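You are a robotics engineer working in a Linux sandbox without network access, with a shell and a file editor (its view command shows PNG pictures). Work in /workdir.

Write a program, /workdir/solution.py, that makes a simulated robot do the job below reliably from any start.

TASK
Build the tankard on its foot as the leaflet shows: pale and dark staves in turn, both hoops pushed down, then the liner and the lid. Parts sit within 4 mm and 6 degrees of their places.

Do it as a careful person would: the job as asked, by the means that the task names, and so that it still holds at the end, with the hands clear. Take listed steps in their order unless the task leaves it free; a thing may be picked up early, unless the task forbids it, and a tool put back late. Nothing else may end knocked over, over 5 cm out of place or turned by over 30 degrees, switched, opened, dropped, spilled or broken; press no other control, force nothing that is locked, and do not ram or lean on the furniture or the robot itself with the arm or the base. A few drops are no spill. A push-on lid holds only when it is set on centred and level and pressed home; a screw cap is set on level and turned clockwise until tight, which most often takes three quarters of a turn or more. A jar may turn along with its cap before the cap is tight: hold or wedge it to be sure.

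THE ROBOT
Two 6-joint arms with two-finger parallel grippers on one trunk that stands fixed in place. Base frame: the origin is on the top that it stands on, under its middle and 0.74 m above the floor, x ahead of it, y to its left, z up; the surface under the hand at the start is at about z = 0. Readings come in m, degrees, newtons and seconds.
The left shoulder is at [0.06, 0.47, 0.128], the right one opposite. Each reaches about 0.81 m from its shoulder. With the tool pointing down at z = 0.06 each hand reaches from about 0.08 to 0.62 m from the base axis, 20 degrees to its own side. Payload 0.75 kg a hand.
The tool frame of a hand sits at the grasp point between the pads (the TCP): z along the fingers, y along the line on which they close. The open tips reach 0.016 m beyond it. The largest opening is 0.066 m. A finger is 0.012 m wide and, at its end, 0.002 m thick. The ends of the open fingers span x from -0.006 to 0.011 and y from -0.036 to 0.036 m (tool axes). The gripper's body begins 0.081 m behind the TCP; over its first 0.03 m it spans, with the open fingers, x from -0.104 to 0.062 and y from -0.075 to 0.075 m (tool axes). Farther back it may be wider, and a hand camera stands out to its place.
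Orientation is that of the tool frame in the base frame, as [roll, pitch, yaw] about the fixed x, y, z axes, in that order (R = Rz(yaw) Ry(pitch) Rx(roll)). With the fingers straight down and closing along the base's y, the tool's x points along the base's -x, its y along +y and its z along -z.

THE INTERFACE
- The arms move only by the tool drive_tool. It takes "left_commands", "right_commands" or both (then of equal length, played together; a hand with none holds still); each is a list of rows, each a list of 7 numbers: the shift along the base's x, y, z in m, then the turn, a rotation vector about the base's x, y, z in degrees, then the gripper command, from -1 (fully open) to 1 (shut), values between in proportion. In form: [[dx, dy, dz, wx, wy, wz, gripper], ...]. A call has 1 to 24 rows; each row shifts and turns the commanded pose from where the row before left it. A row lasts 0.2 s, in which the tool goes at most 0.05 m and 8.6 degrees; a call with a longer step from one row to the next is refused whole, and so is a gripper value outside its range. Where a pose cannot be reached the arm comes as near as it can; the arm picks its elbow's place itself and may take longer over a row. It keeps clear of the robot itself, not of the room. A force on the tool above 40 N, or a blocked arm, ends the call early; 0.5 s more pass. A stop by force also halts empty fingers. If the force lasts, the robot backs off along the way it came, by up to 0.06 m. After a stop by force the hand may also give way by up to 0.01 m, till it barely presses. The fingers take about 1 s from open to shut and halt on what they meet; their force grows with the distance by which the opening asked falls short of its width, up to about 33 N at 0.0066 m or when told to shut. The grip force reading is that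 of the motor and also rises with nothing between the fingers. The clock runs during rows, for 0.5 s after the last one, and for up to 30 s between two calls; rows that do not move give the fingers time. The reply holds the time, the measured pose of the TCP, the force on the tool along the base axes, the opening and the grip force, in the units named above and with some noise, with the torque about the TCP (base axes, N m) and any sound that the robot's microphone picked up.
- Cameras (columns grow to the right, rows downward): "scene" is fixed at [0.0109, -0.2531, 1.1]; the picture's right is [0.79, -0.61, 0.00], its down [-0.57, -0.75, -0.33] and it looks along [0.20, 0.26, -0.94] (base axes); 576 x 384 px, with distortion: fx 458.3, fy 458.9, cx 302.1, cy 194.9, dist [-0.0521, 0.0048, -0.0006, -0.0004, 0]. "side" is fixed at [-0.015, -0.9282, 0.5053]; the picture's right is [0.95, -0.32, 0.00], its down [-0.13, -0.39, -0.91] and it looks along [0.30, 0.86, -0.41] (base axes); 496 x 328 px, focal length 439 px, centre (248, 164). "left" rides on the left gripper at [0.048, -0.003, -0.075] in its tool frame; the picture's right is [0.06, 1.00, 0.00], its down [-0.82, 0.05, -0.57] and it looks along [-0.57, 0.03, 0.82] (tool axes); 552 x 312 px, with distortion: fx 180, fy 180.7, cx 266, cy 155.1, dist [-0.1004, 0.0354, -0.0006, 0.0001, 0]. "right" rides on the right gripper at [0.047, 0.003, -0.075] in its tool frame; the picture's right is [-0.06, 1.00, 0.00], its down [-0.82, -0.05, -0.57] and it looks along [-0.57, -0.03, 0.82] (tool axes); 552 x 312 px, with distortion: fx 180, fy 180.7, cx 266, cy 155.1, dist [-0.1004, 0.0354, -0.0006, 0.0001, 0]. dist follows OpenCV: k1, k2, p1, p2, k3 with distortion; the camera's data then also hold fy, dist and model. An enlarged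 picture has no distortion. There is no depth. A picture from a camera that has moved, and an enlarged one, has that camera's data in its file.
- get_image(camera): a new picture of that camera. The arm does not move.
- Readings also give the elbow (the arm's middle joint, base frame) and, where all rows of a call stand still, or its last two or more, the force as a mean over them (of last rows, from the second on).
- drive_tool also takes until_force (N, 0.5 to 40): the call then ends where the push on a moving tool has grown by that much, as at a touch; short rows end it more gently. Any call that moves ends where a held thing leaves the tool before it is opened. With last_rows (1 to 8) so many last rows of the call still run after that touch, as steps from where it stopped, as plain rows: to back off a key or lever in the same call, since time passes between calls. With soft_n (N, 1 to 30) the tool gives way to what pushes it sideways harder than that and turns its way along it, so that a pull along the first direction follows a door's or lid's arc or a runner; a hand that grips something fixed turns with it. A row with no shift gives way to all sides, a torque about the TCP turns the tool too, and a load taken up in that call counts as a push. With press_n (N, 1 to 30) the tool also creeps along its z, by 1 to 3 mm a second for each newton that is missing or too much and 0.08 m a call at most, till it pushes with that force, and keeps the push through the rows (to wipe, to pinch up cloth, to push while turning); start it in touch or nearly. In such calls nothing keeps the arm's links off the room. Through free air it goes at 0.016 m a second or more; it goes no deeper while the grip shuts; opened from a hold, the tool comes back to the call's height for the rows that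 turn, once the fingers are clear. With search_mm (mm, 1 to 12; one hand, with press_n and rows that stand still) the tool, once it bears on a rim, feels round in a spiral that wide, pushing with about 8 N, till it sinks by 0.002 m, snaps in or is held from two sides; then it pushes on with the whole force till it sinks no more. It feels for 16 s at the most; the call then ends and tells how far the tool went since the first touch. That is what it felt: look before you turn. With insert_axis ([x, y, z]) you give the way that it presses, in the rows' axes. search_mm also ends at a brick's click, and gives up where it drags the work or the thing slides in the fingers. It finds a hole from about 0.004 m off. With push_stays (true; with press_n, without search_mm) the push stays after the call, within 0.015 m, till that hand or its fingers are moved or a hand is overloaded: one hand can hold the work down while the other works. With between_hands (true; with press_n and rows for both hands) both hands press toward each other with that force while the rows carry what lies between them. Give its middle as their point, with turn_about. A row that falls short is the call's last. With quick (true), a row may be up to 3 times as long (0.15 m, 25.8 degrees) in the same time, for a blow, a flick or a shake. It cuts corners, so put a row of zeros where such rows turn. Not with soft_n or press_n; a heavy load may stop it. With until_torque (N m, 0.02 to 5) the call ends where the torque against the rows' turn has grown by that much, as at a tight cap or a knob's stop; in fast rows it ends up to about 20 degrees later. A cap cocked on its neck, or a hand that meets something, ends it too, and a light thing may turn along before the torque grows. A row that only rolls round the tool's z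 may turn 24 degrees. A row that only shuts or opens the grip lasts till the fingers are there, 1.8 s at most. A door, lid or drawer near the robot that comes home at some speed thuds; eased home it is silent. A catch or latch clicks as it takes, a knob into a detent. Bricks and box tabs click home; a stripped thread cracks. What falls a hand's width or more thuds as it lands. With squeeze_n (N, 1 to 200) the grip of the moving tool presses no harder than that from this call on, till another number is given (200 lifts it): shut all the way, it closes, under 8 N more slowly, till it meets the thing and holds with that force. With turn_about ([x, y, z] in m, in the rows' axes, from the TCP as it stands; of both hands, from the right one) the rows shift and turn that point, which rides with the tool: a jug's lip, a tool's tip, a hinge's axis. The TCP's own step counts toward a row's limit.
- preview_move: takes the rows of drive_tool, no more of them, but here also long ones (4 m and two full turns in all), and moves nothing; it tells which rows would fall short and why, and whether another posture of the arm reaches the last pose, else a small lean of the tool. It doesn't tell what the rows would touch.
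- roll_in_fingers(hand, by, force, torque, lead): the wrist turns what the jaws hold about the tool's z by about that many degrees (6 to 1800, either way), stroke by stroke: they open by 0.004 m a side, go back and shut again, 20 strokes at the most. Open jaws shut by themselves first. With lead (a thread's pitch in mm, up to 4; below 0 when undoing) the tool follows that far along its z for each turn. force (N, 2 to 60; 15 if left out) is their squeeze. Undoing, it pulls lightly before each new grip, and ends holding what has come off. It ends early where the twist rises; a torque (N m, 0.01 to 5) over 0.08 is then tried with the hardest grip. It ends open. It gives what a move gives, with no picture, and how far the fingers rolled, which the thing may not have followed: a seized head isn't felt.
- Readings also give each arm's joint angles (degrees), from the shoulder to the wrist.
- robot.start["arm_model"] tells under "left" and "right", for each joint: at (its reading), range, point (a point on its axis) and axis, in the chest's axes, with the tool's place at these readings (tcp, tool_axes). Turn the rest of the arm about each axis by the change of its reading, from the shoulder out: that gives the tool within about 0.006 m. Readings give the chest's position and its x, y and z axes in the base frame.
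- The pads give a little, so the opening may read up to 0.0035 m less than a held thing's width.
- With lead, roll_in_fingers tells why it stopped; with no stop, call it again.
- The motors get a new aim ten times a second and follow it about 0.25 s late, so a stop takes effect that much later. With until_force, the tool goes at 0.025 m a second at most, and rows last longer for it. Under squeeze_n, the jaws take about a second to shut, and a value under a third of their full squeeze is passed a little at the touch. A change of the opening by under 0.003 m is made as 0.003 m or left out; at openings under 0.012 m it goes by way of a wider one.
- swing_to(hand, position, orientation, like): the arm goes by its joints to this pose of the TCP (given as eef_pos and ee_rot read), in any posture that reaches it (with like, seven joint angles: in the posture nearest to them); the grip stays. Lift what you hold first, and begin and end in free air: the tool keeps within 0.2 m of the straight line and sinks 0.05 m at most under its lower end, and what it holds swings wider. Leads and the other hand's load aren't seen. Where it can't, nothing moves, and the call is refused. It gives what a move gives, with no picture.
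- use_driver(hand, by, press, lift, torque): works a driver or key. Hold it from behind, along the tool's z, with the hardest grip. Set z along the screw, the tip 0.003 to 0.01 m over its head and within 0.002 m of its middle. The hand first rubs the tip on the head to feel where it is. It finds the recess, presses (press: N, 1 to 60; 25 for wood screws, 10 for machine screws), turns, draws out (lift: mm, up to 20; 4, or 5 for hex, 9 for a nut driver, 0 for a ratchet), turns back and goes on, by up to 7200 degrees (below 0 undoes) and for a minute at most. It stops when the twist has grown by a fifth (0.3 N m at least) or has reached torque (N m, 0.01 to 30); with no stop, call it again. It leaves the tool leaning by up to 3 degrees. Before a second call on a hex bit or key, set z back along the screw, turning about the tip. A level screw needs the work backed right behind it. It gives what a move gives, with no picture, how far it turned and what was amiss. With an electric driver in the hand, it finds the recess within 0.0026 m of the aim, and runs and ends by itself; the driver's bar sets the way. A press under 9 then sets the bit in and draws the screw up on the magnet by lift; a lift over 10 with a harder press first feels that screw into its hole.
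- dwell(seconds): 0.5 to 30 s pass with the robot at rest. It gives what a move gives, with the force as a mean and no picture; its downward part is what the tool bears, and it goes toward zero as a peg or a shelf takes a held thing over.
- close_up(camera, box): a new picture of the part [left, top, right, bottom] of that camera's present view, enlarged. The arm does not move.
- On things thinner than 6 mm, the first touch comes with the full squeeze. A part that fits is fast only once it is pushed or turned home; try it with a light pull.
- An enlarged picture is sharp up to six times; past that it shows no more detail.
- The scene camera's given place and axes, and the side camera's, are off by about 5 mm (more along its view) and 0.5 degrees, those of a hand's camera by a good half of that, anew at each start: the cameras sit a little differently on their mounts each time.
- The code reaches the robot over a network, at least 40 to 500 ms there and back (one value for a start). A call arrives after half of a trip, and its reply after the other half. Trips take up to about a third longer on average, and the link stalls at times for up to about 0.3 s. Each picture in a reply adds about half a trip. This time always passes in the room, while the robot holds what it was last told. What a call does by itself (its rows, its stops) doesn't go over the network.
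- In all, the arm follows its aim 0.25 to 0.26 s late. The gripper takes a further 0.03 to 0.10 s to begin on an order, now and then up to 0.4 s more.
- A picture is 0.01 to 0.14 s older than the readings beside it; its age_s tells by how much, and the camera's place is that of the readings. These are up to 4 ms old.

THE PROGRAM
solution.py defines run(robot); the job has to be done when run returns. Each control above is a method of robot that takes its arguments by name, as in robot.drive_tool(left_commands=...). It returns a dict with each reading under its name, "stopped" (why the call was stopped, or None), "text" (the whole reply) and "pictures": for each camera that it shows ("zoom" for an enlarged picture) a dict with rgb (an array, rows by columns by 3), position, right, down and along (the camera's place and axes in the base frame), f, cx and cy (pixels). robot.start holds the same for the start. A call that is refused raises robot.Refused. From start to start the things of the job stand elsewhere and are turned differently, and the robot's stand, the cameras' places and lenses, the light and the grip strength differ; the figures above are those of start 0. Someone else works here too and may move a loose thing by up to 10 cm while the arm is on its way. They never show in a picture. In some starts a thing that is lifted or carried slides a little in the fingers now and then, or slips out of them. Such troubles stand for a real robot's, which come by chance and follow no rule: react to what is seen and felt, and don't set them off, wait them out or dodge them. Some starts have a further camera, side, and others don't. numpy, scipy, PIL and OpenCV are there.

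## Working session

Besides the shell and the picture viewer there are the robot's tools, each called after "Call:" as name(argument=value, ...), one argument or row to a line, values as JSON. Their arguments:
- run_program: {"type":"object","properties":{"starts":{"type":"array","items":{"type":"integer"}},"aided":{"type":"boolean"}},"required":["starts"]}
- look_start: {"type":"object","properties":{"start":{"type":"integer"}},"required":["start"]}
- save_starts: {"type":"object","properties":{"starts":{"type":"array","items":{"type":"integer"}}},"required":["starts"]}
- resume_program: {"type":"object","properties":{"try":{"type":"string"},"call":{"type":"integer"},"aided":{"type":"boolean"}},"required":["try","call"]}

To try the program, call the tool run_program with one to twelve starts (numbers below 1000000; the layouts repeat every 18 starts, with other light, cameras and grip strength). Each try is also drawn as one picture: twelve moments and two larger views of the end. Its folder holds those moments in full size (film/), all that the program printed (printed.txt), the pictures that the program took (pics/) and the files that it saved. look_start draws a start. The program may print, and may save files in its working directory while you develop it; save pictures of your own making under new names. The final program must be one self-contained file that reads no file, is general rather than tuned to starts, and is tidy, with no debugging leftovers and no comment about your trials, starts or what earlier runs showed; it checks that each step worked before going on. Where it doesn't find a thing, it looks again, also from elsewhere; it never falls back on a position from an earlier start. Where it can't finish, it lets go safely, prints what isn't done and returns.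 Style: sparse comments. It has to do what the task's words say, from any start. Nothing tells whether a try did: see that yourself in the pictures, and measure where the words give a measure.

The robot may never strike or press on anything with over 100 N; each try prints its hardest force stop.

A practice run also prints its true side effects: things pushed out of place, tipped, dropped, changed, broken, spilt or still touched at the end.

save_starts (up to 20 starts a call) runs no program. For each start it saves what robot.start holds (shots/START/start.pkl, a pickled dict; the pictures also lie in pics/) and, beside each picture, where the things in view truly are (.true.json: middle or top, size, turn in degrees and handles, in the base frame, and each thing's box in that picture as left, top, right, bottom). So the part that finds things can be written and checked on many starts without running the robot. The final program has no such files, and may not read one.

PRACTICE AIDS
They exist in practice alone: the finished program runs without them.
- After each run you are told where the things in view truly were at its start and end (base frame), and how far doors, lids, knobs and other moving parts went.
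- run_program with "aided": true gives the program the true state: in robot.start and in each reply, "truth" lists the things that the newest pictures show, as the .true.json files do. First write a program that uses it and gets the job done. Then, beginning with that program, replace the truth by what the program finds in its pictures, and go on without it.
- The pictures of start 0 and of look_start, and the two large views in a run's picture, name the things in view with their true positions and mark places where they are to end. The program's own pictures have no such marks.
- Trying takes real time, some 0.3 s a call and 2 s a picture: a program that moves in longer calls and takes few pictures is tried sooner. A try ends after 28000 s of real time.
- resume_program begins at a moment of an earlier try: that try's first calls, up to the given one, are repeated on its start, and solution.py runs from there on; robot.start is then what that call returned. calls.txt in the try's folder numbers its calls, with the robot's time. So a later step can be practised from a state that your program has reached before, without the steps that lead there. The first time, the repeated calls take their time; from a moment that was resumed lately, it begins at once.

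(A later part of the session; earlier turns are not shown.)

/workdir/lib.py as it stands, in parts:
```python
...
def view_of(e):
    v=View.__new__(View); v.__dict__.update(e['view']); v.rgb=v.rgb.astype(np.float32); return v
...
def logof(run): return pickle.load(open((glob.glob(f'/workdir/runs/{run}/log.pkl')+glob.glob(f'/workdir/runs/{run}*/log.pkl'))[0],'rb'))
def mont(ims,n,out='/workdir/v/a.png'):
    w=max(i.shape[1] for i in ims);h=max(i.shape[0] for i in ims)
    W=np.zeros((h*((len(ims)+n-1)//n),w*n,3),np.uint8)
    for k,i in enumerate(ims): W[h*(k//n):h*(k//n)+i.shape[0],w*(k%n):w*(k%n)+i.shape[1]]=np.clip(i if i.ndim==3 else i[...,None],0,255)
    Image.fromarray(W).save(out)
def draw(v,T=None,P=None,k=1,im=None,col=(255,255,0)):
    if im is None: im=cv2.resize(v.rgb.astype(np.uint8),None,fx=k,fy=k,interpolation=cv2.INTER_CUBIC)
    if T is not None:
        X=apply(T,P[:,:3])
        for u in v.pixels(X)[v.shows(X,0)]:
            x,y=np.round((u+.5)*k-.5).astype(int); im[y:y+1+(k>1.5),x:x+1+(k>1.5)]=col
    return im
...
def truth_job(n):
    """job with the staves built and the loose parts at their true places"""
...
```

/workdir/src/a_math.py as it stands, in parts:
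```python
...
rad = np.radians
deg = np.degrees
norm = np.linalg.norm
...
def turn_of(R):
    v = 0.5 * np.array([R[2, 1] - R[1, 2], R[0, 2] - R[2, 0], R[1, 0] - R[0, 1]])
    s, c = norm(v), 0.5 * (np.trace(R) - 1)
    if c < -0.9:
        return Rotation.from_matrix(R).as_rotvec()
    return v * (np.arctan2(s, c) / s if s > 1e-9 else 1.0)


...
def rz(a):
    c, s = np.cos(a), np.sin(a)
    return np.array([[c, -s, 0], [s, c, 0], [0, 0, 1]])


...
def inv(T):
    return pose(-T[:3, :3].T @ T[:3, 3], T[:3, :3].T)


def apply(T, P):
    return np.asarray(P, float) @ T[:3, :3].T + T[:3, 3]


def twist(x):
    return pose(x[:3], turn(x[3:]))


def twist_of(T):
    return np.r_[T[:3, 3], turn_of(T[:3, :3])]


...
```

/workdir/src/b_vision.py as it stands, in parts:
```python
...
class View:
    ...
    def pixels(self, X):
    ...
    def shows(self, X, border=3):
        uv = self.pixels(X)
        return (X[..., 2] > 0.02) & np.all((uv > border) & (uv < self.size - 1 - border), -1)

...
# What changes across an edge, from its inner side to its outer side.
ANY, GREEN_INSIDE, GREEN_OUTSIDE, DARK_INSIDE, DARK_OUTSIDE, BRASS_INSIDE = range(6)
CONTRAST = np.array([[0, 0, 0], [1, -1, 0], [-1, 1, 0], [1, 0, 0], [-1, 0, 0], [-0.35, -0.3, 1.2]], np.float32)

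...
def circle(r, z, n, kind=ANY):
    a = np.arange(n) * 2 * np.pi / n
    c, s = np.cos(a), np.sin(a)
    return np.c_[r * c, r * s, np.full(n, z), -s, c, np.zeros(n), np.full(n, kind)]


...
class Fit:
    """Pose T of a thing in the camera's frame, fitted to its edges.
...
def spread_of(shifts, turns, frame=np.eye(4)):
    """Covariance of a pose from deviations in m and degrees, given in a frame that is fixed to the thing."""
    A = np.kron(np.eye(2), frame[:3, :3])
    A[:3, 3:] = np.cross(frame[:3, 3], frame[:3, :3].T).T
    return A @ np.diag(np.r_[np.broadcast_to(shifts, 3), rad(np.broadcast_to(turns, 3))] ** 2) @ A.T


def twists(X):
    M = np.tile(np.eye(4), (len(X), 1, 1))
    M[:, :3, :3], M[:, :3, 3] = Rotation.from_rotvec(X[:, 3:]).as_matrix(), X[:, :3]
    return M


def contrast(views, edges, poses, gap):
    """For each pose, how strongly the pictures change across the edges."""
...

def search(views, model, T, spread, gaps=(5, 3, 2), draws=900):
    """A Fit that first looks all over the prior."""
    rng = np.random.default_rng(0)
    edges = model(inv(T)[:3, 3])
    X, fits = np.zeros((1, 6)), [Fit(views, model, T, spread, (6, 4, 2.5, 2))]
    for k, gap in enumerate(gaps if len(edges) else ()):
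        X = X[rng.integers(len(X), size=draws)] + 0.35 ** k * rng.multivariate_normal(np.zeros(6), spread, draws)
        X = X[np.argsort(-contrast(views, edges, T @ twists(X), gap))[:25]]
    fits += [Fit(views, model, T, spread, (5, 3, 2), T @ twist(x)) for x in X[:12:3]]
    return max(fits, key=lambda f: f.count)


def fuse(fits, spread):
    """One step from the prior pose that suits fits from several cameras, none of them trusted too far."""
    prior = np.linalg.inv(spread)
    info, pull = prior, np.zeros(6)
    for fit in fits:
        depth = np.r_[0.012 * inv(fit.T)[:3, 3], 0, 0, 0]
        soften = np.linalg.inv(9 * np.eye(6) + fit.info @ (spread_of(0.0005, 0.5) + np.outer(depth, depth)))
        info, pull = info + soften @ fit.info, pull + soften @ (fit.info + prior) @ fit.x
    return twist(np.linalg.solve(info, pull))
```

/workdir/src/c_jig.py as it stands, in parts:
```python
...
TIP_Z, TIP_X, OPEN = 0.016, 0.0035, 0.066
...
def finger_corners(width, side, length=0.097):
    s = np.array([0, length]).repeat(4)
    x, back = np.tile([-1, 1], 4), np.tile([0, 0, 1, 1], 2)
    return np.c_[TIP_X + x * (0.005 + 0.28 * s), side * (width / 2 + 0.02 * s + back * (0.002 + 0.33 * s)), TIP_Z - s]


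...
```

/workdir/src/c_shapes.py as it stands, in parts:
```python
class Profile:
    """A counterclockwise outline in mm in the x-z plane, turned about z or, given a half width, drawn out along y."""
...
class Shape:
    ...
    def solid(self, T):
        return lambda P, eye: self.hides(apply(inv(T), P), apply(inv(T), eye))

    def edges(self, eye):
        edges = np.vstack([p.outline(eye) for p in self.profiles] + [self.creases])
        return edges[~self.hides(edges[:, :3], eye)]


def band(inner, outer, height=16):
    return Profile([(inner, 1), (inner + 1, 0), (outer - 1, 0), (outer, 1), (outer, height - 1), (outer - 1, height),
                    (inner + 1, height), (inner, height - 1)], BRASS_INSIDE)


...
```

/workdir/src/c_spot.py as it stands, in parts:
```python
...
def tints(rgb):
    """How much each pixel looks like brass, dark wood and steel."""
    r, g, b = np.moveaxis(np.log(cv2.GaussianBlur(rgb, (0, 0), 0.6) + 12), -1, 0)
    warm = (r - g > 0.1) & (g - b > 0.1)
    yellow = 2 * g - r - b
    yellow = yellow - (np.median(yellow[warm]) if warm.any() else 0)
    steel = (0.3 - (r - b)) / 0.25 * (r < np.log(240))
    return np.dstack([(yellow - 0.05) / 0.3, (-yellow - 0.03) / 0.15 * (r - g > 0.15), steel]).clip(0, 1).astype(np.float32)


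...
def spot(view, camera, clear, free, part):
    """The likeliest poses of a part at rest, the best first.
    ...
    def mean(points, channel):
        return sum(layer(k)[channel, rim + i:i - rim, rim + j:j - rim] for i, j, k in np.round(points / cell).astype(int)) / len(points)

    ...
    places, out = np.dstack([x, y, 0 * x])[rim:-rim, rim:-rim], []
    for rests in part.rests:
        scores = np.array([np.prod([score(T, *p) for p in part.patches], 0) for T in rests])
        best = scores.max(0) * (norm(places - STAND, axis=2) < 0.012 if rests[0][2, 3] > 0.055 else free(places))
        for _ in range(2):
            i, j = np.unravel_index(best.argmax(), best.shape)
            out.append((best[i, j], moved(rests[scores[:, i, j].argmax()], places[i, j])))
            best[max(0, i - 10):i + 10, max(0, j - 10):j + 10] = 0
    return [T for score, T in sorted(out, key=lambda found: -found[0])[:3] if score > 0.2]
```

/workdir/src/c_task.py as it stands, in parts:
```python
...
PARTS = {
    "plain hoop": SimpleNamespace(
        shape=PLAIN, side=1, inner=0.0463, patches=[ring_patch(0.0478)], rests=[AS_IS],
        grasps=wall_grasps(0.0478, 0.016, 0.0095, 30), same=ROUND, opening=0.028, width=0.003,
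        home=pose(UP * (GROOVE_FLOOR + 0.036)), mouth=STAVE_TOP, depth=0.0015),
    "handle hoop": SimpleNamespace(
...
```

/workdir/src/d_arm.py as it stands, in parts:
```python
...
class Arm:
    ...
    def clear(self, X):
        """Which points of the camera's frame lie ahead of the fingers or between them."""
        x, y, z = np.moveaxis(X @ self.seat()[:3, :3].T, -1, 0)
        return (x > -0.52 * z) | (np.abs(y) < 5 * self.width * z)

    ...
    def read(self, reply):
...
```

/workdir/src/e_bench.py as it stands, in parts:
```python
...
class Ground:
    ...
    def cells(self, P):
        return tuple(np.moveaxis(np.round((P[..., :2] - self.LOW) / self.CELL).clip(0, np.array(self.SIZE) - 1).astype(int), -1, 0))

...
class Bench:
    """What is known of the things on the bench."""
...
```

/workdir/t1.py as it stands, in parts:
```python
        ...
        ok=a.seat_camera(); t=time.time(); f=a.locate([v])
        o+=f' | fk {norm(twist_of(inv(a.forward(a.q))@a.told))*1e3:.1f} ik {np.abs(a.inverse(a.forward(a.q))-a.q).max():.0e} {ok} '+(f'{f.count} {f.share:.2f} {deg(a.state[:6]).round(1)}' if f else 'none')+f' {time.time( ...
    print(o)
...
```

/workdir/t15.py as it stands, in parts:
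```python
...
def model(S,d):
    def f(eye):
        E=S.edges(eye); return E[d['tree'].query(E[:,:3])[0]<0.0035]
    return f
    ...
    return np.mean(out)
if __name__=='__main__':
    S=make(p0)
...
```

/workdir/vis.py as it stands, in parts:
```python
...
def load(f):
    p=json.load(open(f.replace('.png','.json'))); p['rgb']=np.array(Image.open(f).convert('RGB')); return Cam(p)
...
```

```bash
cd /workdir; python3 - <<'E'
p='src/c_shapes.py'; s=open(p).read()
a=s.index('def band('); b=s.index('LINER = ')
s=s[:a]+'''def band(inner, outer):
    return Profile([(inner, 0.2), (inner + 0.4, -0.2), (outer - 0.4, -0.2), (outer, 0.2), (outer, 15.8), (outer - 0.4, 16.2),
                    (inner + 0.4, 16.2), (inner, 15.8)], ANY)


PLAIN = Shape(band(47.2, 49.3))
HANDLED = Shape(band(45.2, 47.3),
                Profile([(47, 3.1), (70.7, 3.1), (76.2, -2.4), (76.2, -36.2), (70.6, -41.8), (53.4, -41.8), (53.4, -53.7),
                         (76.2, -53.7), (89, -40.9), (89, 3.5), (78, 14.5), (47, 14.5)], ANY, 0.0077))
'''+s[b:]
open(p,'w').write(s)
E
cat > t16.py <<'E'
from lib import *
from scipy.spatial import cKDTree
p,D=pickle.load(open('hh2.pkl','rb'))
fing=lambda w,cam,seat:[solid(cam@inv(seat),finger_corners(w,s)) for s in (1,-1)]
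for d in D:
    v=view_of(d); tree=cKDTree(d['E'][:,:3])
    def m(eye):
        E=HANDLED.edges(eye); return E[tree.query(E[:,:3])[0]<0.0035]
    f=search([v],m,d['T0'],spread_of(.004,2.5))
    W=d['cam']@f.T; e=twist_of(inv(d['T'])@f.T)*[1e3,1e3,1e3,57,57,57]
    if W[2,3]>.09: print(d['run'][-2:],d['n'],'L' if d['cam'][1,3]>0 else 'R',f'{f.share:.2f}',W[:3,3]*1e3,deg(turn_of(W[:3,:3]@rz(rad(90)))),'dev %.1f'%norm(e))
E
python3 t16.py
```

```text
t0 397 R 0.64 [  0.41   5.16 156.57] [-4.46 -0.32 -0.07] dev 2.6
t0 399 L 0.52 [  5.87   3.45 155.31] [-4.75  1.13 -0.98] dev 2.2
t0 403 R 0.83 [ -1.42   0.15 123.06] [-1.11 -0.13  1.1 ] dev 1.2
t0 405 L 0.67 [ -0.23   0.45 121.19] [0.15 0.89 1.57] dev 0.4
t0 412 L 0.79 [  1.2    0.69 103.14] [5.19 0.38 0.3 ] dev 0.2
t0 412 R 0.84 [  0.3   -1.34 105.45] [ 4.93 -0.18 -0.39] dev 0.2
t0 424 L 0.78 [  1.59  -2.22 103.55] [2.45 0.8  0.5 ] dev 0.2
t0 424 R 0.76 [  0.74  -0.51 103.96] [2.61 0.46 0.06] dev 0.2
t0 380 R 0.79 [ -2.01   6.87 161.66] [ 0.17  0.36 -0.23] dev 0.2
t0 382 L 0.51 [  2.65   2.96 160.22] [-0.44  0.4  -0.06] dev 5.1
t0 386 R 0.73 [ -1.36   0.09 123.93] [-0.97 -0.22  1.51] dev 3.1
t0 388 L 0.78 [ -0.95   0.9  122.46] [0.11 0.33 1.94] dev 1.0
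t0 395 L 0.84 [ -0.51   1.98 101.66] [ 2.88 -4.05  2.24] dev 0.2
t0 395 R 0.83 [ -1.06  -0.61 103.36] [ 2.95 -4.67  1.57] dev 0.2
t1 421 R 0.89 [ -1.7    4.17 163.21] [ 0.49  0.59 -0.37] dev 0.2
t1 423 L 0.81 [  1.02   5.45 163.47] [ 0.56  0.54 -0.69] dev 0.2
t1 429 R 0.90 [ -1.12   0.87 127.21] [-0.23 -0.47 -0.22] dev 0.2
t1 433 R 0.82 [ -0.88  -1.39 118.51] [-1.17  0.54 -0.29] dev 2.1
t1 442 L 0.86 [  1.6   -0.26 103.34] [ 5.3   0.58 -0.76] dev 0.2
t1 442 R 0.87 [  1.47  -2.65 104.66] [ 5.36  0.09 -1.34] dev 0.2
t1 454 L 0.86 [  2.27  -4.47 103.14] [ 4.53  1.45 -0.82] dev 0.2
t1 454 R 0.83 [  2.75  -4.21 100.87] [ 4.46  1.04 -1.38] dev 0.2
t2 414 R 0.75 [ -0.05   6.15 166.07] [ 0.51 -0.33  0.14] dev 2.5
t2 416 L 0.75 [  3.06   6.63 165.7 ] [ 0.42 -0.77  0.08] dev 0.2
t2 422 R 0.76 [ -1.08   1.87 126.07] [-0.49 -0.62  0.2 ] dev 0.2
t2 424 L 0.76 [  0.22   2.43 123.64] [0.66 0.06 0.21] dev 0.8
t2 431 L 0.85 [  1.59   2.71 105.23] [ 3.32 -0.05 -1.84] dev 0.2
t2 431 R 0.80 [  0.98   0.69 106.6 ] [ 3.09 -0.49 -2.4 ] dev 0.5
t2 443 L 0.78 [  1.93  -1.21 103.93] [ 1.5   0.3  -2.22] dev 1.1
t2 443 R 0.83 [  1.2    0.1  103.88] [ 1.57  0.01 -2.49] dev 0.1
t6 405 R 0.77 [ -0.84   1.98 165.03] [0.52 1.14 0.29] dev 2.3
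t6 407 L 0.56 [  5.74   1.09 162.26] [ 0.3  -0.65 -0.65] dev 4.9
10 416 R 0.78 [ -40.58 -258.12  106.03] [  5.97  -6.06 -86.75] dev 1.4
10 422 R 0.73 [  1.41   4.19 165.63] [ 1.44  0.39 -0.84] dev 4.9
10 424 L 0.75 [  2.72   4.72 165.63] [ 1.44 -0.32 -0.39] dev 0.2
10 430 R 0.57 [  1.08   1.37 121.53] [-0.68  0.7  -0.57] dev 4.0
10 432 L 0.67 [  0.73   1.93 119.27] [0.53 0.6  0.71] dev 1.3
10 439 L 0.87 [  0.86   1.21 104.76] [ 5.09 -1.51 -0.02] dev 0.2
10 439 R 0.83 [  0.31  -0.82 106.1 ] [ 5.28 -2.11 -0.7 ] dev 0.2
```

```bash
cd /workdir; cat > t17.py <<'E'
from lib import *
from scipy.spatial import cKDTree
p,D=pickle.load(open('hh2.pkl','rb'))
D=[d for d in D if (d['cam']@d['T'])[2,3]>.09][::2]+[d for d in D if (d['cam']@d['T'])[2,3]<.09][::3]
def search2(views, model, T, spread, draws=700, n=5):
    rng = np.random.default_rng(0)
    edges = model(inv(T)[:3, 3])
    X = rng.multivariate_normal(np.zeros(6), spread, 40)
    uv = views[0].pixels(apply(T, edges[::4, :3]))
    blur = np.median([norm(views[0].pixels(apply(T @ M, edges[::4, :3])) - uv, axis=1).mean() for M in twists(X)])
    X, fits = np.zeros((1, 6)), [Fit(views, model, T, spread, (6, 4, 2.5, 2))]
    reaches = [r for r in (20, 13, 8) if r < 1.2 * blur] + [5, 3, 2]
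    fits.append(Fit(views, model, T, spread, reaches))
    for k in range(4):
        X = X[rng.integers(len(X), size=draws)] + 0.45 ** k * rng.multivariate_normal(np.zeros(6), spread, draws)
        X = X[np.argsort(-contrast(views, edges[::2], T @ twists(X), max(2, 0.4 * blur * 0.55 ** k)))[:25]]
        fits.append(Fit(views, model, T, spread, reaches[min(k,len(reaches)-3):], T @ twist(X[0])))
    return max(fits, key=lambda f: f.count)
if __name__=='__main__':
  for name in sys.argv[1:]:
    fn=globals()[name]; rng=np.random.default_rng(1); ok=[]; t=time.time()
    for d in D:
        v=view_of(d); tree=cKDTree(d['E'][:,:3])
        def m(eye):
            E=HANDLED.edges(eye); return E[tree.query(E[:,:3])[0]<0.0035]
        ref=Fit([v],m,d['T'],spread_of(.004,2.5),(2.5,2))
        for k in range(3):
            sp=spread_of(.004,2.5); f=fn([v],m,d['T']@twist(rng.multivariate_normal(np.zeros(6),sp)),sp)
            ok.append(f.count>.92*ref.count)
    print(name,np.mean(ok),len(ok),(time.time()-t)/len(ok))
E
export OMP_NUM_THREADS=1; python3 t17.py search & python3 t17.py search2; wait
```

```text
search2 0.9506172839506173 81 0.1930265956454807
search 0.8641975308641975 81 0.19611764248506522
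```

```bash
cd /workdir; python3 - <<'E'
p='src/b_vision.py'; s=open(p).read()
a=s.index('def search('); b=s.index('def fuse(')
s=s[:a]+'''def search(views, model, T, spread, draws=700):
    """A Fit that looks all over the prior, from coarse to fine."""
    rng, prior = np.random.default_rng(0), np.linalg.inv(spread)
    edges, fits = model(inv(T)[:3, 3])[::2], [Fit(views, model, T, spread, (6, 4, 2.5, 2))]
    if len(edges) < 8:
        return fits[0]
    uv = [views[0].pixels(apply(T @ M, edges[:, :3])) for M in twists(rng.multivariate_normal(np.zeros(6), spread, 40))]
    blur = np.median(norm(uv - np.mean(uv, 0), axis=2))
    reaches = [r for r in (20, 13, 8) if r < 1.2 * blur] + [5, 3, 2]
    fits.append(Fit(views, model, T, spread, reaches))
    for _ in range(3):
        X = np.zeros((1, 6))
        for k in range(4):
            X = X[rng.integers(len(X), size=draws)] + 0.45 ** k * rng.multivariate_normal(np.zeros(6), spread, draws)
            X = X[np.argsort(-contrast(views, edges, T @ twists(X), max(2, 0.4 * blur * 0.55 ** k)))[:25]]
            fits.append(Fit(views, model, T, spread, reaches[min(k, len(reaches) - 3):], T @ twist(X[0])))
        best = max(fits, key=lambda f: f.count - 0.5 * f.x @ prior @ f.x)
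        if not 0.2 < best.share < 0.72:
            break
    return best


'''+s[b:]
s=s.replace('''ANY, GREEN_INSIDE, GREEN_OUTSIDE, DARK_INSIDE, DARK_OUTSIDE, BRASS_INSIDE = range(6)
CONTRAST = np.array([[0, 0, 0], [1, -1, 0], [-1, 1, 0], [1, 0, 0], [-1, 0, 0], [-0.35, -0.3, 1.2]], np.float32)''','''ANY, GREEN_INSIDE, GREEN_OUTSIDE, DARK_INSIDE, DARK_OUTSIDE = range(5)
CONTRAST = np.array([[0, 0, 0], [1, -1, 0], [-1, 1, 0], [1, 0, 0], [-1, 0, 0]], np.float32)''')
open(p,'w').write(s)
E
export OMP_NUM_THREADS=1; sed -i "s/d\['E'\]\[:,:3\]/d['E'][:,:3]/" t17.py; python3 t17.py search; rm -f v/a.png; python3 -c "
from lib import *
L=[e for e in logof('020_start16') if e['tag']=='scan'][:9]; print(len(L))
P=circle(.049,.008,40); P[:,:3]+=[-.202,.328,0]
mont([draw(view_of(e),inv(e['cam']),P) for e in L],3)"; grep SPOT runs/020_start16/log.txt | head -12
```

```text
search 1.0 81 0.2002837010371832
9
[321] SPOT handle hoop [ 46. 104.  16.] [ 37.17 118.93  14.51] 0.10
[322] SPOT handle hoop [  6.  120.   22.2] [ -1.88 123.3   22.86] 0.16
[323] SPOT handle hoop [ 46.  120.   22.2] [ 49.15 116.07  20.34] 0.11
[324] SPOT liner [182. 324.   0.] [184.05 318.33   3.25] 0.73
[327] SPOT handle hoop [ 22.  120.   22.2] [ 19.6  134.27  19.57] 0.10
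[328] SPOT handle hoop [-14. 108.  16.] [-16.59 116.38  13.15] 0.10
[329] SPOT handle hoop [-46.  116.   22.2] [-59.34 123.15  20.91] 0.10
[330] SPOT lid [130.  96.   0.] [141.51  85.48   1.33] 0.15
[331] SPOT lid [-398.  184.    0.] [-396.71  184.91    0.72] 0.09
[335] SPOT handle hoop [-46.  116.   22.2] [-56.22 125.4   20.55] 0.13
[336] SPOT handle hoop [-258.  -160.    22.2] [-257.28 -158.29   24.76] 0.81
[340] SPOT lid [-34.  96.   0.] [-25.42  90.07   0.97] 0.11
```

View /workdir/v/a.png

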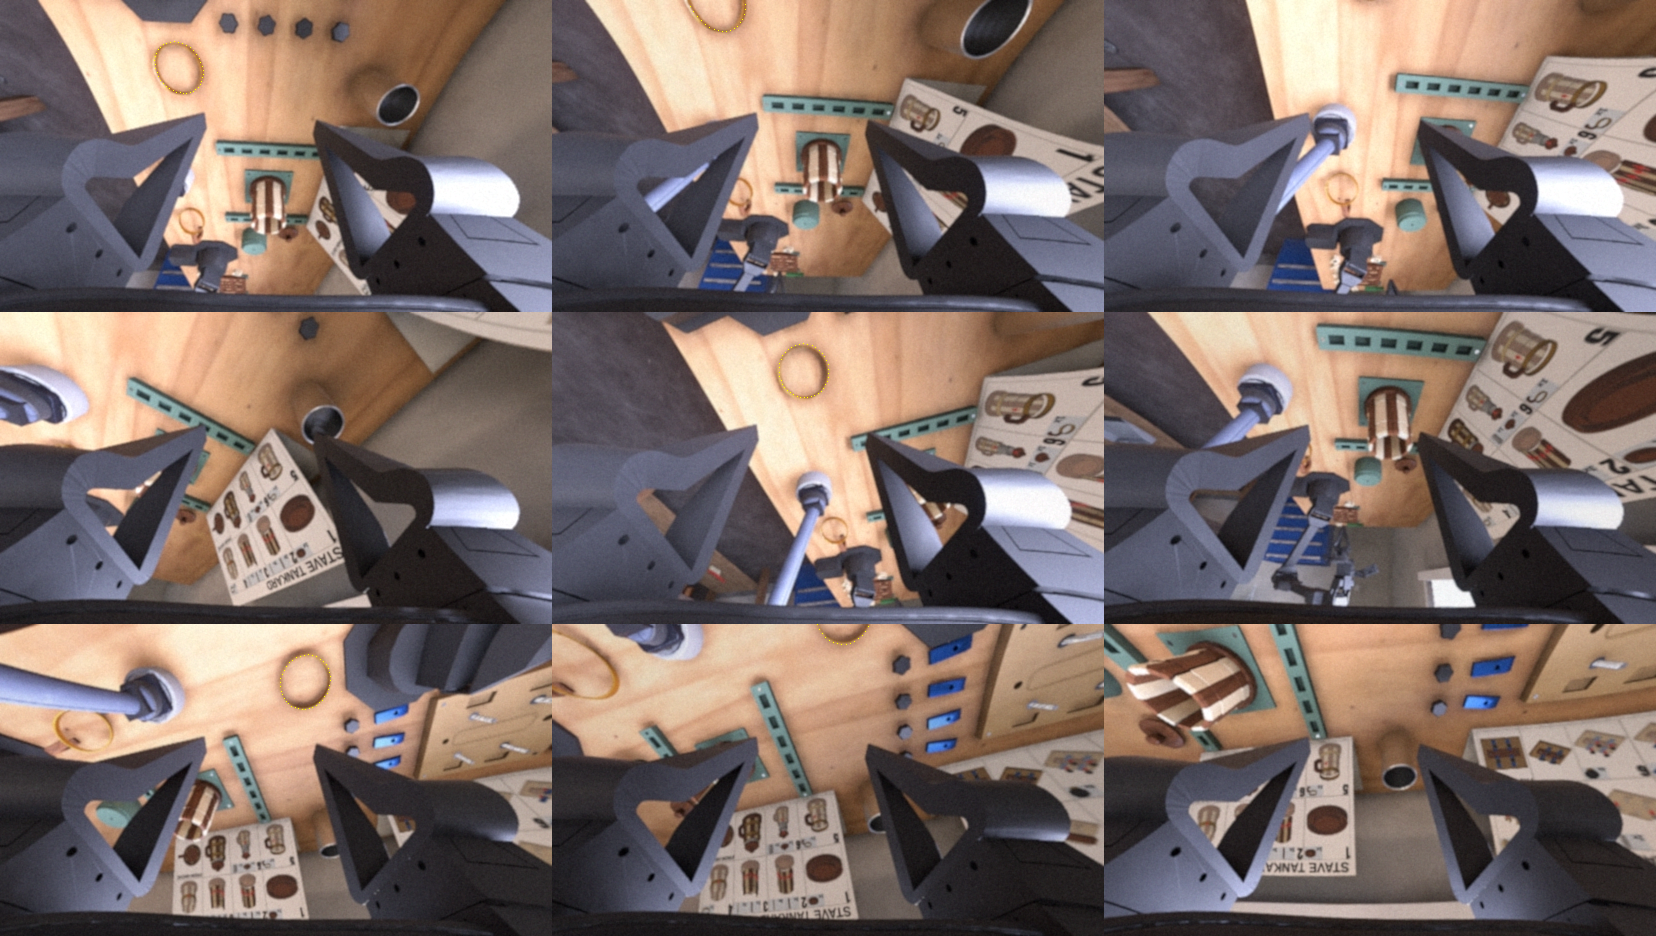

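```bash
cd /workdir; cat > t18.py <<'E'
from lib import *
res={n:[] for n in PARTS}
runs=[f'017_start{s}' for s in (3,6,7,9,11,12,13,14,15,17)]+[f'020_start{s}' for s in (0,1,2,6,10,16)]
for run in runs[int(sys.argv[1])::2]:
    s=int(run.split('start')[1]); job=truth_job(s); B=job.bench; true=dict(B.loose); B.loose={}
    if run[:3]=='017': B.standing={}; B.racked=Bench(B.jig).racked
    ground=B.ground(0.02); L=logof(run); arm=job.arms[1]; arm.width=OPEN
    cut=min([e['n'] for e in L if e['tag']=='fix']+[9999]) if run[:3]=='020' else 9999
    for e in [e for e in L if e['tag'] in('survey','scan') and e['n']<cut][:12]:
        v=view_of(e); cam=e['cam']
        def free(P): return ((ground.near[..., -1][ground.cells(P)] < 0.021) & (norm(P, axis=-1) > 0.075) & (norm((P - cam[:3, 3])[..., :2], axis=-1) < 0.4))
        for name,part in PARTS.items():
            T=true[name]; X=apply(inv(cam)@T,part.shape.points)
            if (v.shows(X)&arm.clear(X)).mean()<.95 or norm((T-cam)[:2,3])>.38: continue
            c=spot(v,cam,arm.clear,free,part)
            hit=[k for k,M in enumerate(c) if norm((M-T)[:3,3])<.014 and (name!='handle hoop' or norm(turn_of(M[:3,:3].T@T[:3,:3]))<.3)]
            res[name].append((s,hit[0] if hit else -1,len(c)))
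for n,r in res.items(): print(n,len(r),'first',sum(x[1]==0 for x in r),'later',sum(x[1]>0 for x in r),'miss',[x[0] for x in r if x[1]<0],'cands',np.mean([x[2] for x in r]).round(1))
E
export OMP_NUM_THREADS=1; python3 t18.py 0 > v/o0 & python3 t18.py 1; wait; cat v/o0
python3 - <<'E'
p='src/c_spot.py'; s=open(p).read()
s=s.replace('''    return np.dstack([(yellow - 0.05) / 0.3, (-yellow''','''    brass = (yellow - cv2.medianBlur(yellow, 5).clip(None, 0)) * (cv2.erode(r - g, np.ones((5, 5))) > -0.02)
    brass = cv2.dilate(brass, np.ones((2, 2)))
    return np.dstack([(brass - 0.05) / 0.22, (-yellow''')
s=s.replace("if score > 0.2]","if score > 0.12]")
open(p,'w').write(s)
E
python3 t18.py 0 > v/o0 & python3 t18.py 1; wait; cat v/o0
```

```text
plain hoop 11 first 11 later 0 miss [] cands 1.1
handle hoop 8 first 8 later 0 miss [] cands 2.9
liner 1 first 1 later 0 miss [] cands 2.0
lid 13 first 13 later 0 miss [] cands 1.9
plain hoop 11 first 11 later 0 miss [] cands 1.1
handle hoop 6 first 6 later 0 miss [] cands 3.0
liner 4 first 4 later 0 miss [] cands 2.0
lid 14 first 14 later 0 miss [] cands 1.9
plain hoop 11 first 11 later 0 miss [] cands 2.0
handle hoop 8 first 8 later 0 miss [] cands 3.0
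liner 1 first 1 later 0 miss [] cands 2.0
lid 13 first 13 later 0 miss [] cands 2.0
plain hoop 11 first 11 later 0 miss [] cands 2.0
handle hoop 6 first 6 later 0 miss [] cands 3.0
liner 4 first 4 later 0 miss [] cands 2.0
lid 14 first 14 later 0 miss [] cands 2.0
```

```bash
cd /workdir; sed -i "s/if e\['tag'\]=='fix'\]+/if e['tag']=='fix' and e['n']>min(x['n'] for x in L if x['tag']=='scan')]+/" t18.py; cat >> t18.py <<'E'
E
python3 - <<'E'
p='src/c_spot.py'; s=open(p).read()
s=s.replace("    return [T for score, T in sorted","    global SC; SC=[(round(float(a),2),T) for a,T in out]\n    return [T for score, T in sorted")
open(p,'w').write(s)
s=open('t18.py').read()
s=s.replace("res[name].append((s,hit[0] if hit else -1,len(c)))","res[name].append((s,hit[0] if hit else -1,len(c),max([a for a,M in SC if norm((M-T)[:3,3])<.014]+[0]),max([a for a,M in SC if norm((M-T)[:3,3])>.05]+[0])))")
s=s.replace(".round(1))",".round(1),'low true',sorted(x[3] for x in r)[:4],'high false',sorted(x[4] for x in r)[-4:])")
open('t18.py','w').write(s)
E
export OMP_NUM_THREADS=1; python3 t18.py 0 > v/o0 & python3 t18.py 1; wait; cat v/o0
```

```text
Traceback (most recent call last):
  File "/workdir/t18.py", line 17, in <module>
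    res[name].append((s,hit[0] if hit else -1,len(c),max([a for a,M in SC if norm((M-T)[:3,3])<.014]+[0]),max([a for a,M in SC if norm((M-T)[:3,3])>.05]+[0])))
                                                                       ^^
NameError: name 'SC' is not defined
Traceback (most recent call last):
  File "/workdir/t18.py", line 17, in <module>
    res[name].append((s,hit[0] if hit else -1,len(c),max([a for a,M in SC if norm((M-T)[:3,3])<.014]+[0]),max([a for a,M in SC if norm((M-T)[:3,3])>.05]+[0])))
                                                                       ^^
NameError: name 'SC' is not defined
```

```bash
cd /workdir; sed -i 's/in SC if/in sys.modules["lib"].SC if/g' t18.py; export OMP_NUM_THREADS=1; python3 t18.py 0 > v/o0 & python3 t18.py 1; wait; cat v/o0
```

```text
plain hoop 19 first 19 later 0 miss [] cands 1.7 low true [0.19, 0.32, 0.32, 0.34] high false [0.16, 0.16, 0.18, 0.27]
handle hoop 9 first 9 later 0 miss [] cands 3.0 low true [0.51, 0.53, 0.57, 0.57] high false [0.35, 0.35, 0.35, 0.36]
liner 7 first 5 later 0 miss [1, 1] cands 2.0 low true [0, 0, 0.55, 0.81] high false [0.64, 0.67, 0.67, 0.73]
lid 15 first 15 later 0 miss [] cands 2.0 low true [0.69, 0.7, 0.72, 0.75] high false [0.37, 0.4, 0.4, 0.45]
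plain hoop 16 first 16 later 0 miss [] cands 1.9 low true [0.35, 0.46, 0.61, 0.61] high false [0.16, 0.16, 0.17, 0.18]
handle hoop 6 first 6 later 0 miss [] cands 3.0 low true [0.56, 0.66, 0.75, 0.79] high false [0.27, 0.27, 0.28, 0.32]
liner 10 first 10 later 0 miss [] cands 2.0 low true [0.7, 0.71, 0.75, 0.88] high false [0.63, 0.65, 0.66, 0.73]
lid 14 first 14 later 0 miss [] cands 2.0 low true [0.69, 0.76, 0.76, 0.77] high false [0.37, 0.39, 0.39, 0.41]
```

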